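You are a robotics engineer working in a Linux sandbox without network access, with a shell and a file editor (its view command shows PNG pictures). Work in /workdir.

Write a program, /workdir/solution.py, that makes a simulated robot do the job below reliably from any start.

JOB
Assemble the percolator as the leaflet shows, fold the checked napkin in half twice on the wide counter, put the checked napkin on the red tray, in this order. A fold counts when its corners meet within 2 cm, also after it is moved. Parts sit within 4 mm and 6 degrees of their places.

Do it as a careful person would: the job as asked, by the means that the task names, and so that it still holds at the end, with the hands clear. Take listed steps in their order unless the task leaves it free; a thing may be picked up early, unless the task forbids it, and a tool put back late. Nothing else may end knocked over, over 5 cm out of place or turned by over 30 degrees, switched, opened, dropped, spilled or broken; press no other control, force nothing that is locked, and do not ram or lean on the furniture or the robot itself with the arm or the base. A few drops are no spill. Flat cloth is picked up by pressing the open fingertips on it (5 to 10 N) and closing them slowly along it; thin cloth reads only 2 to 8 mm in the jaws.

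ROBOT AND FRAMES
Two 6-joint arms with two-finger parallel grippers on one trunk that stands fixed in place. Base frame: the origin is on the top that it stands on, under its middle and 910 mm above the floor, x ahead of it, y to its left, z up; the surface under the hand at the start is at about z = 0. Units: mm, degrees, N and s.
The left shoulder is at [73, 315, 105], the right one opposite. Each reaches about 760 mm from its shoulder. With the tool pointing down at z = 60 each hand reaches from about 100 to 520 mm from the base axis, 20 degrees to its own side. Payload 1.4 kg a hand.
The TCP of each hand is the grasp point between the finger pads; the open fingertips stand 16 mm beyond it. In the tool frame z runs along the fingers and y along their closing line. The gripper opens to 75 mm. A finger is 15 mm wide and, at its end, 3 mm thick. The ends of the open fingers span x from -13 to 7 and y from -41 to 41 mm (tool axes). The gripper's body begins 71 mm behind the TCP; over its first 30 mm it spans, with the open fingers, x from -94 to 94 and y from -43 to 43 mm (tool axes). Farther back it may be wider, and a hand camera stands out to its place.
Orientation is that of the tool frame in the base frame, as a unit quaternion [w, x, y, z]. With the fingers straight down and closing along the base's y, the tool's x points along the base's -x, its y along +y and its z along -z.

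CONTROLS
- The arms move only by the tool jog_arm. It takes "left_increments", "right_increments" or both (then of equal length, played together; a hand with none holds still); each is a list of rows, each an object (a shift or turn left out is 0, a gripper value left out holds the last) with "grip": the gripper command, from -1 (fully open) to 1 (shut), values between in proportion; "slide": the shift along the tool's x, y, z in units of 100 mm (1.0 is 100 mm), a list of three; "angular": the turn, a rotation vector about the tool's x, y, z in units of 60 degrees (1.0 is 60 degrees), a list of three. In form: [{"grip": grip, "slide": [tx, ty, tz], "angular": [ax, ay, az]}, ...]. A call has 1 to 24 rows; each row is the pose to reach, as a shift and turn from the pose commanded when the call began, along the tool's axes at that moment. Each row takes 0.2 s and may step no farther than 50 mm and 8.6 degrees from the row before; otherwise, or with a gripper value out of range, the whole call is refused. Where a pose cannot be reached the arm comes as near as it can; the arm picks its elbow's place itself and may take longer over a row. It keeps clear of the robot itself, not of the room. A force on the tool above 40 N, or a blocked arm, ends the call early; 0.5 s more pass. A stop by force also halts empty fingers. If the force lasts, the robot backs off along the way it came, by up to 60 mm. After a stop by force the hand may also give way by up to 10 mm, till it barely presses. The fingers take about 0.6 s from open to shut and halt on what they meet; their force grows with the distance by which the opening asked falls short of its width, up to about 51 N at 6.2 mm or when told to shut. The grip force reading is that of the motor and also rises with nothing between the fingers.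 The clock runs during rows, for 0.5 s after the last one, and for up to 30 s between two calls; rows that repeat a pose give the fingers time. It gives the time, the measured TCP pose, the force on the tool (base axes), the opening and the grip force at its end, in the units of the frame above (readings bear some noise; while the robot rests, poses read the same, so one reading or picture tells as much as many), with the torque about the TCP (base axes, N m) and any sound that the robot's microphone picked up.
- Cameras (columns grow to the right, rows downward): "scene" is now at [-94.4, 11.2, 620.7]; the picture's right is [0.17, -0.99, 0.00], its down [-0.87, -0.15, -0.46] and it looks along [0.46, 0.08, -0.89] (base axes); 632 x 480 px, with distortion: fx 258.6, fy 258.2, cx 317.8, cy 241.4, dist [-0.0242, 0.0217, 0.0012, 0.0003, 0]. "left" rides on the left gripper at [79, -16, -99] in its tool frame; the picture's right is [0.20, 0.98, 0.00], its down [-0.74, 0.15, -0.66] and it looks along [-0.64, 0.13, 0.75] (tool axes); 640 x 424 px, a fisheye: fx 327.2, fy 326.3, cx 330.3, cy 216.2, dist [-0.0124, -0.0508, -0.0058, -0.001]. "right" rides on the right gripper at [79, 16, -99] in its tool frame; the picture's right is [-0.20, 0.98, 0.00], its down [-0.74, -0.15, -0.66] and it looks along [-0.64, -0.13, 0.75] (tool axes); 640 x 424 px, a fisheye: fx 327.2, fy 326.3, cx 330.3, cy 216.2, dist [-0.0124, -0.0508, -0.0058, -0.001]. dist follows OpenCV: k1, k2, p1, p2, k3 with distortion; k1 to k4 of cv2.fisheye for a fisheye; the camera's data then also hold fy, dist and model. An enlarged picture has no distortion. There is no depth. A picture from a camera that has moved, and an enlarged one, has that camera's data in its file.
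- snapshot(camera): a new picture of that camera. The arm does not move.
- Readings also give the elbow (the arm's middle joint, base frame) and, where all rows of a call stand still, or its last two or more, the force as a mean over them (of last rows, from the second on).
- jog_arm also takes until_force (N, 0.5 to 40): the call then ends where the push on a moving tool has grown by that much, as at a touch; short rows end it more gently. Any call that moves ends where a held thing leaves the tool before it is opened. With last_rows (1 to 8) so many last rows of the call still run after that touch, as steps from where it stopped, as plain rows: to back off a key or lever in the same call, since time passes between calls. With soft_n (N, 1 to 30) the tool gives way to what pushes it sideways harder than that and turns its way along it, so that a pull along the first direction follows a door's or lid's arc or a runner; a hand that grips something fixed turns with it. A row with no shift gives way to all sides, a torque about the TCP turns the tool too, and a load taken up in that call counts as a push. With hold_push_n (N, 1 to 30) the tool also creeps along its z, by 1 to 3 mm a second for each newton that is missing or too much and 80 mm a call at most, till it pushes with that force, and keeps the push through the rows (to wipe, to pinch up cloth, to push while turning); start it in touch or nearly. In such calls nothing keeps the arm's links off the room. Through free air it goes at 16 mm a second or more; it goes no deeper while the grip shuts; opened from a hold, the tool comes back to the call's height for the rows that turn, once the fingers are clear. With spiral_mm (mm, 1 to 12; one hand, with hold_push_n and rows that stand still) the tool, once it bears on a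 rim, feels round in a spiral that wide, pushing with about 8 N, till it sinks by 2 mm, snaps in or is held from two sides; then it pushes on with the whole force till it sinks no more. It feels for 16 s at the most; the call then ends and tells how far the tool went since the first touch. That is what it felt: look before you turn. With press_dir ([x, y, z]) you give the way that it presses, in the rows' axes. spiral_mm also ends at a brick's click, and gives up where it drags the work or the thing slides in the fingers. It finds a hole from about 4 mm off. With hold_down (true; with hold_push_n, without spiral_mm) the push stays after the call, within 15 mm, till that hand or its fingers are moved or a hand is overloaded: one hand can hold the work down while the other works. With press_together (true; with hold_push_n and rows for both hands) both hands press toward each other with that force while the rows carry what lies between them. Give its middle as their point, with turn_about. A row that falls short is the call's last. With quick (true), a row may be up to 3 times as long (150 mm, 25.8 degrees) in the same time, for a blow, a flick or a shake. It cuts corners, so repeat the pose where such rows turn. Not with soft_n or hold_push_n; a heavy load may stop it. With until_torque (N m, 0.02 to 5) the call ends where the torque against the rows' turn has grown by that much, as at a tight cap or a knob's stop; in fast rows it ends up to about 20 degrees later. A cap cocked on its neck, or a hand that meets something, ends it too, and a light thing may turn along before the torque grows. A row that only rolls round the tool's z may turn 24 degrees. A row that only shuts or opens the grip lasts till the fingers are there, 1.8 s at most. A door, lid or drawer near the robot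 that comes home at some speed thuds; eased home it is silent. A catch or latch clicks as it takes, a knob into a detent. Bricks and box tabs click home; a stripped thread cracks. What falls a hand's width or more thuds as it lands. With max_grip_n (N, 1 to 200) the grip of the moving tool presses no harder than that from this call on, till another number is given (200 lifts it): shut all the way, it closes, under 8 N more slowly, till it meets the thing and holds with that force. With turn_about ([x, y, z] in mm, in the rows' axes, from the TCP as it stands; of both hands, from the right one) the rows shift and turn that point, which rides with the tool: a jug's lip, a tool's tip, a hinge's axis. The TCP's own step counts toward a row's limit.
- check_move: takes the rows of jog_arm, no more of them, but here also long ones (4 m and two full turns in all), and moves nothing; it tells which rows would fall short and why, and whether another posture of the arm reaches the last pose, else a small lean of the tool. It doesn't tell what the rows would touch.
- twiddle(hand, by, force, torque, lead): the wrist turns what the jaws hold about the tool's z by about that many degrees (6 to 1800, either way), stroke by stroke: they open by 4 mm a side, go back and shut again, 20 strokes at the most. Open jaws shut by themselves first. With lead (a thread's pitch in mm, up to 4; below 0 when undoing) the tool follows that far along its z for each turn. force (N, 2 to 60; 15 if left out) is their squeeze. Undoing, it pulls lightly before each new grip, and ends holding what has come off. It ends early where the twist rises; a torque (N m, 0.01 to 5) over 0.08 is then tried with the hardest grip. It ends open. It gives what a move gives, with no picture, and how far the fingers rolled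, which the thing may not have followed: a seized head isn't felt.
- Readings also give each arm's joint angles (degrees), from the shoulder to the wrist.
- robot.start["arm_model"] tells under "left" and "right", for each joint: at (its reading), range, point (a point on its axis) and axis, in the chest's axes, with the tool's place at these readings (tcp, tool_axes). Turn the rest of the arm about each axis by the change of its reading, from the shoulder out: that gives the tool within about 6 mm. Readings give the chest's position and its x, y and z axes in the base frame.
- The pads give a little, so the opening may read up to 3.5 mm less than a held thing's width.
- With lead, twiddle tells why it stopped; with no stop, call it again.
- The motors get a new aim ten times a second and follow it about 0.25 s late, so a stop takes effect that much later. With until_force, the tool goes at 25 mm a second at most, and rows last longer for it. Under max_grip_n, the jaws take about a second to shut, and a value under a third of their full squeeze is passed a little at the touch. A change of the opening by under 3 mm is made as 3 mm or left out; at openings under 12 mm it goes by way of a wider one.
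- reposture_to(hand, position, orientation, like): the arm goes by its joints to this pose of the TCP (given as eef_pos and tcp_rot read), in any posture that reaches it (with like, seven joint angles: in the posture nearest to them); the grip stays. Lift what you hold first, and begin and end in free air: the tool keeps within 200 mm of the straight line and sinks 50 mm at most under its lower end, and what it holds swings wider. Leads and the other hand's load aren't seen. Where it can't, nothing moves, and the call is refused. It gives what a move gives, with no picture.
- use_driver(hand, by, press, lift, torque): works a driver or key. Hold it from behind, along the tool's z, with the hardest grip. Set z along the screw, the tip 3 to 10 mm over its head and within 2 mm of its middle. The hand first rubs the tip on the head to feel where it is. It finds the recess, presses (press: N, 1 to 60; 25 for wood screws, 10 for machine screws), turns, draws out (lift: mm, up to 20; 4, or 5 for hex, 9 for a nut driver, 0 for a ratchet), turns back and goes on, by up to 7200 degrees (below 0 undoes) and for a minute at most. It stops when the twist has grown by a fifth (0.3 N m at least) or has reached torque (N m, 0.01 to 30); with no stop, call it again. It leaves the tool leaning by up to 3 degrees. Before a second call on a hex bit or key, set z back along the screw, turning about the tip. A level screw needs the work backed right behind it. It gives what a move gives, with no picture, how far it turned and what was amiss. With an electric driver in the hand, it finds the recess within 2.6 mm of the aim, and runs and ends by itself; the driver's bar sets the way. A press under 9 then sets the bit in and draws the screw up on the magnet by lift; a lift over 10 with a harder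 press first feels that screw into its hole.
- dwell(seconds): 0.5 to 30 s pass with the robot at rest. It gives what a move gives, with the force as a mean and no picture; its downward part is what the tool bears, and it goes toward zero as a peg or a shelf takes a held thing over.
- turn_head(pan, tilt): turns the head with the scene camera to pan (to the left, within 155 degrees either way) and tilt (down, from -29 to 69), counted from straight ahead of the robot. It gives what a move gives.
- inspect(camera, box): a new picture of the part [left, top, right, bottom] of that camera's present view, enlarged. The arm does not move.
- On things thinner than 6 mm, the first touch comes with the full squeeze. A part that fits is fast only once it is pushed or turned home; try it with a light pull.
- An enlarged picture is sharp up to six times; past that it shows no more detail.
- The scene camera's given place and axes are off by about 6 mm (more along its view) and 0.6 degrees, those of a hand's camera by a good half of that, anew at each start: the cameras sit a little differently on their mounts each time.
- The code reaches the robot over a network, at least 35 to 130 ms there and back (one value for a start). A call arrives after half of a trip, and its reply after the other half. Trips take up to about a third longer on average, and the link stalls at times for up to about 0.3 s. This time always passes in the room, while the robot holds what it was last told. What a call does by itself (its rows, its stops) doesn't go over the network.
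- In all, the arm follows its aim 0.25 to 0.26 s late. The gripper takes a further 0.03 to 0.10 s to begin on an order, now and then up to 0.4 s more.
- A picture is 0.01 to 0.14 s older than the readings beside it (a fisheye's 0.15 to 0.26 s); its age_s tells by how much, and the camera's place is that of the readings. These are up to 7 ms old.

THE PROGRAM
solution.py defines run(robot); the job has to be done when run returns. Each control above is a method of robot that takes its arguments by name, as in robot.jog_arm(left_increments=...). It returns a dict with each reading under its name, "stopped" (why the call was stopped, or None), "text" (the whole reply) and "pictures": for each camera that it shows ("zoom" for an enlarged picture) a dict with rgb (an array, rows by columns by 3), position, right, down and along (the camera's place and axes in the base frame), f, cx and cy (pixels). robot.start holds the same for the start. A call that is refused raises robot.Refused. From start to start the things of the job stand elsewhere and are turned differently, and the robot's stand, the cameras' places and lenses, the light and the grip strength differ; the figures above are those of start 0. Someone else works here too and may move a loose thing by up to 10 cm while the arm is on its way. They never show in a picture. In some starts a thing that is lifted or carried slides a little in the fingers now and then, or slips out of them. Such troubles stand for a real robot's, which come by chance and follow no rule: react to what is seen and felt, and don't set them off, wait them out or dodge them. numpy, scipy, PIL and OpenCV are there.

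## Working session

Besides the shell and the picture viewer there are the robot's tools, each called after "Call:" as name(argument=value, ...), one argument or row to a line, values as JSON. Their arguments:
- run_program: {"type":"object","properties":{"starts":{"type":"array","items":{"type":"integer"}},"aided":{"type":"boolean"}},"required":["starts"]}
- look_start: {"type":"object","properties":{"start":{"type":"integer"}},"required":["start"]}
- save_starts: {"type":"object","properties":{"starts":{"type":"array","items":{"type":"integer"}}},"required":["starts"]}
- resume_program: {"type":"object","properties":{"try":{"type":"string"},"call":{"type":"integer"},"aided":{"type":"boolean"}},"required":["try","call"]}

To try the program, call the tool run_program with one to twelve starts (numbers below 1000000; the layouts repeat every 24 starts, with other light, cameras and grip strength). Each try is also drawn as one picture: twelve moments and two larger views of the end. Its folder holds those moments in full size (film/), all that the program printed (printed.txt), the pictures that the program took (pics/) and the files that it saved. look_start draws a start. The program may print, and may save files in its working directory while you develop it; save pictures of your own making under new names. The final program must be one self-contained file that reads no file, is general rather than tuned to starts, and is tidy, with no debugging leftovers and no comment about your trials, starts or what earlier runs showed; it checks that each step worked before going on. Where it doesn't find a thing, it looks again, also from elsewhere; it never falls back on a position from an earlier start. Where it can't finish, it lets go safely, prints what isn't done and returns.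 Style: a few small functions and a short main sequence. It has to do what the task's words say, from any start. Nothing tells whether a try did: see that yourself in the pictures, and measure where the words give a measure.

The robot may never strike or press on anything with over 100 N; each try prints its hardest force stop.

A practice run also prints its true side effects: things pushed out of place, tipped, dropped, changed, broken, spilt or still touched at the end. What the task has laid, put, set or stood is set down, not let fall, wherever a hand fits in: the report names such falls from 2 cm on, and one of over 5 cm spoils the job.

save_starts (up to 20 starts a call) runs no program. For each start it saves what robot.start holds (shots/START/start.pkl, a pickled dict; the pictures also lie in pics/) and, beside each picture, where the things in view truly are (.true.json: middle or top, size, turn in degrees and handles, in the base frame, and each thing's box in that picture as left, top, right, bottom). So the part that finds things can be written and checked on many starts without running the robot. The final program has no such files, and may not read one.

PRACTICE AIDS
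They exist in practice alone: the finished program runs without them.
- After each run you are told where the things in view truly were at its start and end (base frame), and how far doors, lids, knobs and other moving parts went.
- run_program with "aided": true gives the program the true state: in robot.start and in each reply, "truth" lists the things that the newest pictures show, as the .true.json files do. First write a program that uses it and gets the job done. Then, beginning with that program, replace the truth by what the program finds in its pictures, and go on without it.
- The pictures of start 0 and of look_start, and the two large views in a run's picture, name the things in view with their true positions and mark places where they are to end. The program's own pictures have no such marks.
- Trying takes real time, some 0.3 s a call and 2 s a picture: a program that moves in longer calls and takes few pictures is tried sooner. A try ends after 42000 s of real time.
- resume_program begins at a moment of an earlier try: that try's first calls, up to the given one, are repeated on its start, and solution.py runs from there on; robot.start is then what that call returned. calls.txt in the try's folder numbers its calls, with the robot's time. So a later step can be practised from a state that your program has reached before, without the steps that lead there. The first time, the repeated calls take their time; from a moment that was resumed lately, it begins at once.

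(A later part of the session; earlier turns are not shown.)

```bash
cd /workdir && wc -l dev/src/*.py && cat dev/src/f_folding.py
```

```text
  192 dev/src/a_geometry.py
  272 dev/src/b_robot.py
  168 dev/src/c_parts.py
  245 dev/src/d_assembly.py
  127 dev/src/e_cloth_vision.py
  361 dev/src/f_folding.py
  114 dev/src/g_delivery.py
   24 dev/src/z_main.py
 1503 total
# ---------------------------------------------------------------- handling the napkin

PRESS, OPENING = 9, 60  # the force of the fingertips on the cloth, and the opening that a pinch begins with
LEVEL = -1  # the tilt at which both fingers bear about alike once they press
LANDING = 275  # x of the fingertips when they have laid a fold down
ON_CLOTH = lattice(range(-30, 46, 5), [LEVEL], [0])
IN_AIR = lattice(range(-30, 51, 5), range(-10, 61, 10), [0])
AT_CORNER = {'left': (25, -7.5, 40), 'right': (0, -7.5, -35)}
BITE = 38  # the opening with which a corner is scraped up
LAID = {'left': (28, 13), 'right': (28, 13)}  # how far the fingertips stop short of the lying corner, and inside it
SIDE = 343  # of the open napkin


def slanted(arm, p, forward, lean, tilt, swing):
    """The pose with the tips at p that closes along `forward` turned by the swing, tilts that way and leans inward."""
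    yaw = heading(forward) + swing
    return tilted(tips_at(p, yaw - 90 * arm.sign, lean), towards(yaw), tilt)


def upper_side(T):
    """The way from the lower finger of a tilted hand to the upper one."""
    return T[:3, 1] * np.sign(T[2, 1])


def plan_hands(points, forward, wishes, stances, posts):
    """For both hands, the stances (lean, tilt, skew) nearest to the wished ones that leave them room; and that room."""
    rooms, bodies, costs = [], [], []
    for arm, p in points.items():
        room, body = zip(*(arm.clearance(slanted(arm, p, forward, *stance), posts) for stance in stances))
        rooms.append(np.array(room))
        bodies.append(np.array(body))
        costs.append(np.sum(((stances - wishes[arm]) / [20, 15, 12]) ** 2, 1) + 0.5 * np.maximum(15 - rooms[-1], 0))
    a, b = bodies[0][:, None, :, None], bodies[1][:, None]
    apart = np.min(norm(a[..., :3] - b[..., :3]) - a[..., 3] - b[..., 3], (2, 3)) - 40
    i, j = np.unravel_index(np.argmin(costs[0][:, None] + costs[1] + 0.5 * np.maximum(30 - apart, 0)), apart.shape)
    return dict(zip(points, stances[[i, j]])), min(rooms[0][i], rooms[1][j], apart[i, j])


def motion(centre, move, angle):
    """A level motion that turns things about the centre and shifts them."""
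    return rigid(about_z(angle), centre + move) @ rigid(p=-centre)


def oblong_room(poses, half, posts):
    """The room between the posts and an oblong with these half sides at the poses (x, y, heading)."""
    room = np.inf
    for place, radius, _ in posts:
        d = (place[0] - poses[..., 0] + 1j * (place[1] - poses[..., 1])) * np.exp(-1j * np.radians(poses[..., 2]))
        dx, dy = np.abs(d.real) - half[0], np.abs(d.imag) - half[1]
        room = np.minimum(room, np.hypot(np.maximum(dx, 0), np.maximum(dy, 0)) + np.minimum(np.maximum(dx, dy), 0) - radius)
    return room


class Napkin:
    """Where the napkin lies, and the ways of sliding it."""

    def __init__(self, rig):
        self.rig = rig
        self.posts = self.seen = self.rim = self.corners = None

    def look(self, near=None):
        """Find the napkin, on the counter's right part or near a given place, and what stands round it."""
        self.seen = overview(self.rig, COUNTER if near is None else plane(near - 200, near + 200, 1, 2))
        self.rim = silhouette(self.seen)
        self.corners = corners_of(self.rim)
        self.C = report(self)  # dbg

    @property
    def middle(self):
        return self.corners.mean(0)

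    @property
    def forward(self):
        near_left, near_right, far_right, far_left = self.corners
        return unit(far_left - near_left + far_right - near_right)

    @property
    def sides(self):
        """The napkin's lengths away from the robot and across."""
        edges = norm(self.corners - np.roll(self.corners, 1, 0))
        return np.array([edges[::2].mean(), edges[1::2].mean()])

    @property
    def barriers(self):
        """The posts that the lying napkin can run into."""
        bases = [(arm.base + [0, y, 0], 50 - abs(y) / 4, 0) for arm in self.rig.arms for y in (-65, 0, 65)]
        return self.posts[:1] + self.posts[-2:] + bases

    def edge(self, p, way):
        """The point where the napkin ends, going that way from p."""
        offsets = self.rim - p
        reach = offsets[np.abs(offsets @ np.cross(way, UP)) < 25] @ way
        return p + way * np.median(reach[reach > 0])

    def check(self, arms, sigma):
        if not all(calibrate(arm, self.seen, sigma) for arm in arms):
            raise Trouble('the napkin is not where it was seen')

    def approach(self, arm, p, yaws, motions, width):
        """Press the open fingers on the cloth at p, in the pose that leaves the hand most room during the motions."""
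        rig, poses = self.rig, [tips_at(p, yaw, lean) for yaw in yaws for lean in (0, -15, 15, -30, 30)]
        rooms = [min(arm.clearance(M @ T, self.posts)[0] for M in [rigid(p=UP * 30), *motions]) for T in poses]
        best = np.argmax(np.minimum(rooms, 20) - [60 * T[2, 2] - 0.02 * arm.solve(T)[1] for T in poses])
        say('  approach', arm.side, p[:2], yaws[best // 5], best % 5, rooms[best])  # dbg
        if rooms[best] < -10:
            raise Trouble('there is no room for the hand')
        rig.go({arm: arm.swing(arm.raised(poses[best], 210))}, width=width)
        rig.go({arm: arm.raised(poses[best], 110)})
        self.check([arm], 3)
        rig.go({arm: arm.raised(poses[best], 55)}, step=25)
        rig.settle({arm: shift(poses[best], UP * 22)}, 2, step=25)
        rig.touch(arm, p[2] + 1, PRESS, 10)

    def slide(self, arm, p, motions, yaws=np.arange(0, 360, 15)):
        """Press on the cloth at p and take it through the motions; its layers keep their places on each other."""
        self.approach(arm, p, yaws, [np.eye(4), *motions[::-3]], 75)
        arm.log = []  # dbg
        first = arm.pose
        for M in [*motions, motions[-1]]:
            self.rig.level([arm], PRESS)
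            step = motion(arm.tip, (apply(M @ first, TIP) - arm.tip) * FLAT, np.degrees(gap(arm.pose, M @ first)[5]))
            self.rig.go({arm: step @ arm.pose}, 12, 5, hold_push_n=PRESS, press_dir=downward(arm), hold_down=True)
        say('  slid', (gap(first, arm.pose) * [1, 1, 1, 57, 57, 57])[[0, 1, 5]].round(), len(arm.log))  # dbg
        self.rig.go({arm: shift(arm.pose, UP * 45)}, step=15)
        self.rig.rise(arm, 200)

    def arrange(self, half, twist, hands, places, cost):
        """Slide the napkin to a place (x, y, heading) of low cost where each hand has room in one of its poses on it."""
        def worth(place):
            T = rigid(about_z(place[2]), place * FLAT)
            room = min(oblong_room(place, half, self.barriers) + 20, 22)
            for arm, poses in hands.items():
                room = min(room, max(arm.clearance(T @ pose, self.posts)[0] for pose in poses)) if room > -20 else room
            return room - cost(place)

        goal = max(places, key=worth)
        for margin in (8, 12, 16, 24, 32):
            length, width = self.sides
            now = at_height(self.middle, heading(self.forward) + 90 * (length < 0.75 * width))
            say('arr', *now.round().astype(int), round(worth(now)), '>', *goal.astype(int), round(worth(goal)))  # dbg
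            if worth(now) > worth(goal) - margin:
                return
            change = goal - now + UP * twist * np.clip((goal - now)[2] / 3, -1, 1)
            motions = [motion(self.middle, step * FLAT, step[2]) for step in np.linspace(0, change, int(norm(change) / 11) + 3)[1:]]
            self.slide(self.rig.right, self.middle, motions, now[2] + np.arange(90, 450, 30 if half[0] == half[1] else 180))
            self.look()
        raise Trouble('the napkin does not slide to where there is room')


class Folding:
    """Folds the napkin by pinching it up along its middle with both hands and laying it down doubled."""

    def __init__(self, napkin):
        self.rig, self.napkin = napkin.rig, napkin

    def grips(self):
        """The points near the middle of the left and right edge at which the hands pinch."""
        napkin = self.napkin
        across = unit([1, -1, -1, 1] @ napkin.corners)
        return {arm: napkin.edge(napkin.middle, across * arm.sign) - across * arm.sign * 16 for arm in self.rig.arms}

    def route(self, grips, forward, stances, steps):
        """The hands' poses at each step (ahead, height, tilt) from the grip points, each planned from the one before."""
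        paths = {arm: [] for arm in grips}
        for ahead, height, tilt in steps:
            points = {arm: p + forward * ahead + UP * height for arm, p in grips.items()}
            wishes = {arm: (stances[arm][0], tilt, 0) for arm in grips}
            stances, room = plan_hands(points, forward, wishes, IN_AIR, self.napkin.posts)
            if room < 8: say('  tight', ahead, height, *stances.values(), room)  # dbg
            for arm in grips:
                paths[arm].append(slanted(arm, points[arm], forward, *stances[arm]))
        return paths

    def descend(self, grips, stances, opening):
        """Bring the open hands just over the grip points, checking on the way that they see the napkin where it was."""
        rig, forward = self.rig, self.napkin.forward
        paths = self.route(grips, forward, stances, [(0, 80, 0), (0, 130, 0), (0, 240, 30)])
        low = {arm: slanted(arm, grips[arm], forward, *stances[arm]) for arm in grips}
        rig.go({arm: arm.swing(path[2]) for arm, path in paths.items()}, width=75)
        rig.go({arm: path[1] for arm, path in paths.items()})
        for arm in grips:
            if not arm.mount.any():
                arm.find_mount()
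        self.napkin.check(grips, 0.5)
        rig.go({arm: [paths[arm][0], shift(low[arm], UP * 30)] for arm in grips}, step=25, width=opening)
        self.napkin.check(grips, 0.5)
        rig.settle({arm: shift(T, UP * 10) for arm, T in low.items()}, 1.2, step=25)
        return low

    def pinch(self, opening, press_till):
        """Press the fingertips on the cloth, gather a ridge between them, and shut them on it."""
        rig, arms = self.rig, self.rig.arms
        for arm in arms:
            arm.log = []  # dbg
            rig.touch(arm, 0, PRESS, 8, hold_down=True)
        for width in range(opening - 12, max(press_till, 12) - 1, -12):
            rig.level(arms, PRESS)
            for arm in arms: arm.log.append(0)  # dbg
            rig.jog(dict.fromkeys(arms, [jog_row(np.eye(4), width + more) for more in (8, 4, 0, 0)]),
                    hold_push_n=PRESS, press_dir=downward(*arms), hold_down=True)
        say('level', *[str(a.log).replace(',', '') for a in arms]); [close(a, 'o') for a in arms]  # dbg
        if press_till:
            for arm in arms:
                rig.push(arm, 1, 10)
        options = {} if press_till else dict(hold_push_n=PRESS, press_dir=downward(*arms))
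        while not rig.jog(dict.fromkeys(arms, [jog_row(np.eye(4), 0)] * 3), **options):
            pass
        say('pinch', *[arm.width for arm in arms])  # dbg
        if min(arm.width for arm in arms) < 1:
            raise Trouble('the fingers catch no cloth')

    def let_go(self, forward, stances):
        """Raise the upper fingers of the tilted hands off the cloth, and draw the lower ones out from under it."""
        rig = self.rig
        opened = {arm: shift(arm.pose, 18 * upper_side(arm.pose)) for arm in rig.arms}
        rig.go(opened, step=8, width=38)
        clear = {arm: apply(T, TIP) - 25 * unit(T[:3, 2] * FLAT) for arm, T in opened.items()}
        rig.go(self.route(clear, forward, stances, [(0, 10, 45), (-10, 30, 45), (25, 145, 45)]), step=15)

    def landing(self):
        """The place between the pot and the microwave where a fold is laid down."""
        pot, (wall, radius, _) = self.napkin.posts[0][0], self.napkin.posts[-1]
        return np.array([LANDING, min((pot[1] - 44 + wall[1] + radius) / 2, -150), 0])

    def first_fold(self):
        """Pinch the napkin up along its middle till both halves hang, and lay it down doubled."""
        rig, napkin, hang = self.rig, self.napkin, SIDE / 2 - 10
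        hands = {arm: [slanted(arm, [0, arm.sign * 155, 0], towards(0), lean, LEVEL, 0) for lean in (-15, 0, 10, 20)] for arm in rig.arms}
        now = at_height(napkin.middle, heading(napkin.forward))
        napkin.arrange((175, 175), 14, hands, [now, *lattice(range(295, 440, 20), range(-305, -120, 15), (-15, 0, 15, 30))],
                       lambda place: norm((place - now) * [0.06, 0.06, 0.12]))
        keep(rig)  # dbg
        grips, forward = self.grips(), napkin.forward
        stances, room = plan_hands(grips, forward, dict.fromkeys(grips, (0, LEVEL, 0)), ON_CLOTH, napkin.posts)
        say('stances', *stances.values(), room)  # dbg
        low = self.descend(grips, stances, 50)
        self.pinch(50, 26)
        apart = {arm: np.cross(UP, forward) * arm.sign * 4 for arm in grips}
        grips = {arm: p + apart[arm] for arm, p in grips.items()}
        rig.go({arm: shift(T, UP * 55 + apart[arm]) for arm, T in low.items()}, step=15)
        rig.go(self.route(grips, forward, stances, [(0, 70, 0), (0, 110, 10), (0, hang + 20, 30)]), step=15)
        half = norm(np.subtract(*grips.values())) / 2
        ends = {arm: self.landing() + [0, arm.sign * half, 0] for arm in grips}
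        steps = [(hang + 45, hang + 20, 40), (hang + 25, hang, 40), (hang - 20, hang - 20, 40), (hang - 60, hang - 52, 40), (10, 20, 45), (0, 13, 45)]
        paths = self.route(ends, towards(0), stances, steps)
        rig.go({arm: path[0] for arm, path in paths.items()}, step=15)
        rig.go({arm: path[1:] for arm, path in paths.items()}, step=15)
        self.let_go(towards(0), stances)

    def second_fold(self):
        """Turn the doubled napkin lengthwise, take its far corners, draw it out a little, and lay them on the near ones."""
        rig, napkin, arms = self.rig, self.napkin, self.rig.arms[::-1]
        hands = {arm: [slanted(arm, [160, arm.sign * 75, 0], towards(0), *AT_CORNER[arm.side])] for arm in arms}
        napkin.arrange((175, 88), 5, hands, lattice((280, 295, 310), range(-260, -110, 10), (0, 8, 16, 24)),
                       lambda place: norm((place - self.landing() - [20, 25, 0]) * [0.3, 0.05, 0.4]))
        keep(rig)  # dbg
        grips = {arm: Corner(napkin, arm, corner).take() for arm, corner in zip(arms, napkin.corners[2:])}
        rel(napkin, 'held', rig.right.tip); keep(rig, 'held', napkin.corners, napkin.C, napkin.posts, FIRST)  # dbg
        forward, stances = napkin.forward, dict.fromkeys(arms, (30, 0, 0))
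        rig.go(self.route(grips, forward, stances, [(0, 60, 20), (25, 105, 30), (60, 150, 40)]), step=12)
        end = napkin.middle - forward * 20
        rim = silhouette(layers(rig.scene(end[0] + np.array([-110, 110]), end[1] + np.array([-160, 160])), plane(end - 170, end + 170, 1, 1)))
        ways = {arm: unit(np.cross(UP, forward) * arm.sign - 1.5 * forward) for arm in arms}
        lying = {arm: outermost(rim, ways[arm]) for arm in arms}
        say('D', *[round((a.tip - lying[a]) @ forward) for a in arms], 'L', *norm(napkin.corners[2:] - napkin.corners[1::-1]).round().astype(int), 'off', *[round((FIRST[a.side] - c) @ forward) for a, c in zip(arms, napkin.corners[2:])], 'z', *[round(a.tip[2]) for a in arms])  # dbg
        for steps, trust in (([(120, 145, 30), (90, 120, 30)], 30), ([(65, 105, 30)], 15), ([(45, 95, 30)], 12), ([(22, 67, 40)], 8), ([(5, 34, 40), (0, 15, 40)], 0)):
            across = unit(lying[rig.left] - lying[rig.right])
            forward = np.cross(across, UP)
            ends = {arm: lying[arm] + LAID[arm.side] @ np.array([forward, -across * arm.sign]) + UP * 8 * (arm is rig.left and not trust) for arm in arms}
            paths = self.route(ends, forward, stances, steps)
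            rig.go(paths, step=12)
            log = []  # dbg
            for arm in arms * (trust > 0):
                with suppress(Trouble):
                    was = lying[arm]  # dbg
                    lying[arm] = corner_seen(arm, lying[arm], ways[arm], trust)
                    log.append((lying[arm] - was)[:2].round())  # dbg
            if log: LOG.append(f'{heading(forward):.0f}' + str(np.array(log, int).tolist()).replace(' ', '')); hand(rig.left, 't')  # dbg
        rig.settle({arm: path[-1] for arm, path in paths.items()}, 2.5)
        say('lay', *LOG); lengths(napkin, lying, forward); hand(rig.right, 'g'); hand(rig.left, 'g'); rel(napkin, 'down', rig.right.tip)  # dbg
        self.let_go(forward, stances)


class Corner:
    """A far corner of the doubled napkin, and the hand that takes it."""

    def __init__(self, napkin, arm, place):
        self.rig, self.napkin, self.arm, self.place = napkin.rig, napkin, arm, place
        self.lean, self.tilt, self.swing = AT_CORNER[arm.side]
        self.out = about_z(self.swing) @ napkin.forward

    def pose(self, distance, z):
        """The hand's pose at the height z, with the open outer finger that far beyond the corner."""
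        p = self.place + self.out * (distance - BITE / 2)
        return self.arm.raised(slanted(self.arm, p, self.napkin.forward, self.lean, self.tilt, self.swing), z)

    @property
    def slope(self):
        """The tilt that the hand really has; it nears zero as the inner finger comes down on the cloth."""
        closing = self.arm.pose[:3, 1]
        return np.degrees(np.arcsin(closing[2] * np.sign(closing @ self.out)))

    def approach(self):
        """Set the outer finger on the counter just beyond the corner, and the inner one on the cloth."""
        rig, arm = self.rig, self.arm
        rig.go({arm: self.pose(15, 45)}, width=BITE)
        self.place = corner_seen(arm, self.place, self.out, 40)
        rig.settle({arm: self.pose(15, 18)}, 3, step=15)
        rig.touch(arm, 0, 4, 8)
        self.place = corner_seen(arm, self.place, self.out, 40)
        FIRST.setdefault(arm.side, self.place)  # dbg
        rig.go({arm: shift(arm.pose, UP * 25)}, step=10)
        rig.settle({arm: self.pose(5, 8)}, step=10)
        rig.push(arm, PRESS + 1, 6, hold_down=True)

    def drag(self, distances, widths):
        arm = self.arm
        rows = [jog_row(inv(arm.pose) @ shift(arm.pose, -self.out * d), width) for d, width in zip(distances, widths)]
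        self.rig.jog({arm: rows}, hold_push_n=PRESS + 1, press_dir=downward(arm), hold_down=True)

    def scrape(self):
        """Sweep the corner into the jaws. The soft wrist, bent by the drag, keeps the outer finger under both layers."""
        arm, start = self.arm, self.arm.tip
        tilt = lambda: round(self.slope); self.log = [round((start - self.place) @ self.out + BITE / 2)]  # dbg
        for _ in range(10):
            if (start - arm.tip) @ self.out < (3 if self.slope > -3.7 else 14):
                self.drag((3, 6, 9), [None] * 3)
        self.log += [tilt(), round((start - arm.tip) @ self.out)]  # dbg
        self.drag(np.arange(1, 7) * 1.5, BITE - np.arange(1, 7) * 4)
        self.log += [tilt(), round((start - arm.tip) @ self.out)]; close(arm, 'b')  # dbg
        self.rig.jaws(arm, 0, 0)

    def is_held(self):
        """Lift the corner and look whether a layer has stayed behind."""
        rig, arm = self.rig, self.arm
        rig.go({arm: shift(arm.pose, UP * 35 + self.out * 20)}, step=10)
        rig.go({arm: self.pose(-35, 50)}, step=10)
        rim = silhouette(layers(arm.look(), plane(self.place - 90, self.place + 90, 1, 1)))
        cleared = (self.place - outermost(rim, self.out)) @ self.out
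        say('scrape', self.log, arm.width, round(cleared), str(apply(inv(arm.pose), nap(rig)[0][[0, 3]]).round().astype(int).tolist()).replace(' ', '') if arm is rig.right and rig.robot.truth else ''); close(arm, 'c')  # dbg
        return arm.width > 0.5 and cleared > (27 if arm is rig.left else 32)

    def take(self):
        """Get hold of the corner with all its layers, lean the hand out of the other's way, and tell where it is."""
        rig, arm, home = self.rig, self.arm, self.place
        rig.go({arm: arm.swing(self.pose(15, 220))}, width=BITE)
        rig.go({arm: self.pose(15, 120)})
        calibrate(arm, self.napkin.seen, 2)
        for _ in range(4):
            self.approach()
            self.scrape()
            if self.is_held():
                self.place, self.lean, self.tilt, self.swing = home, 30, 0, self.swing / 2
                rig.go({arm: self.pose(-9, 20)}, step=10)
                return self.place - self.out * 28
            rig.go({arm: self.pose(-11, 8)}, step=8)
            rig.go({arm: self.pose(15, 45)}, step=8, width=BITE)
            self.tilt += 1
        raise Trouble('the fingers do not catch the corner')
```

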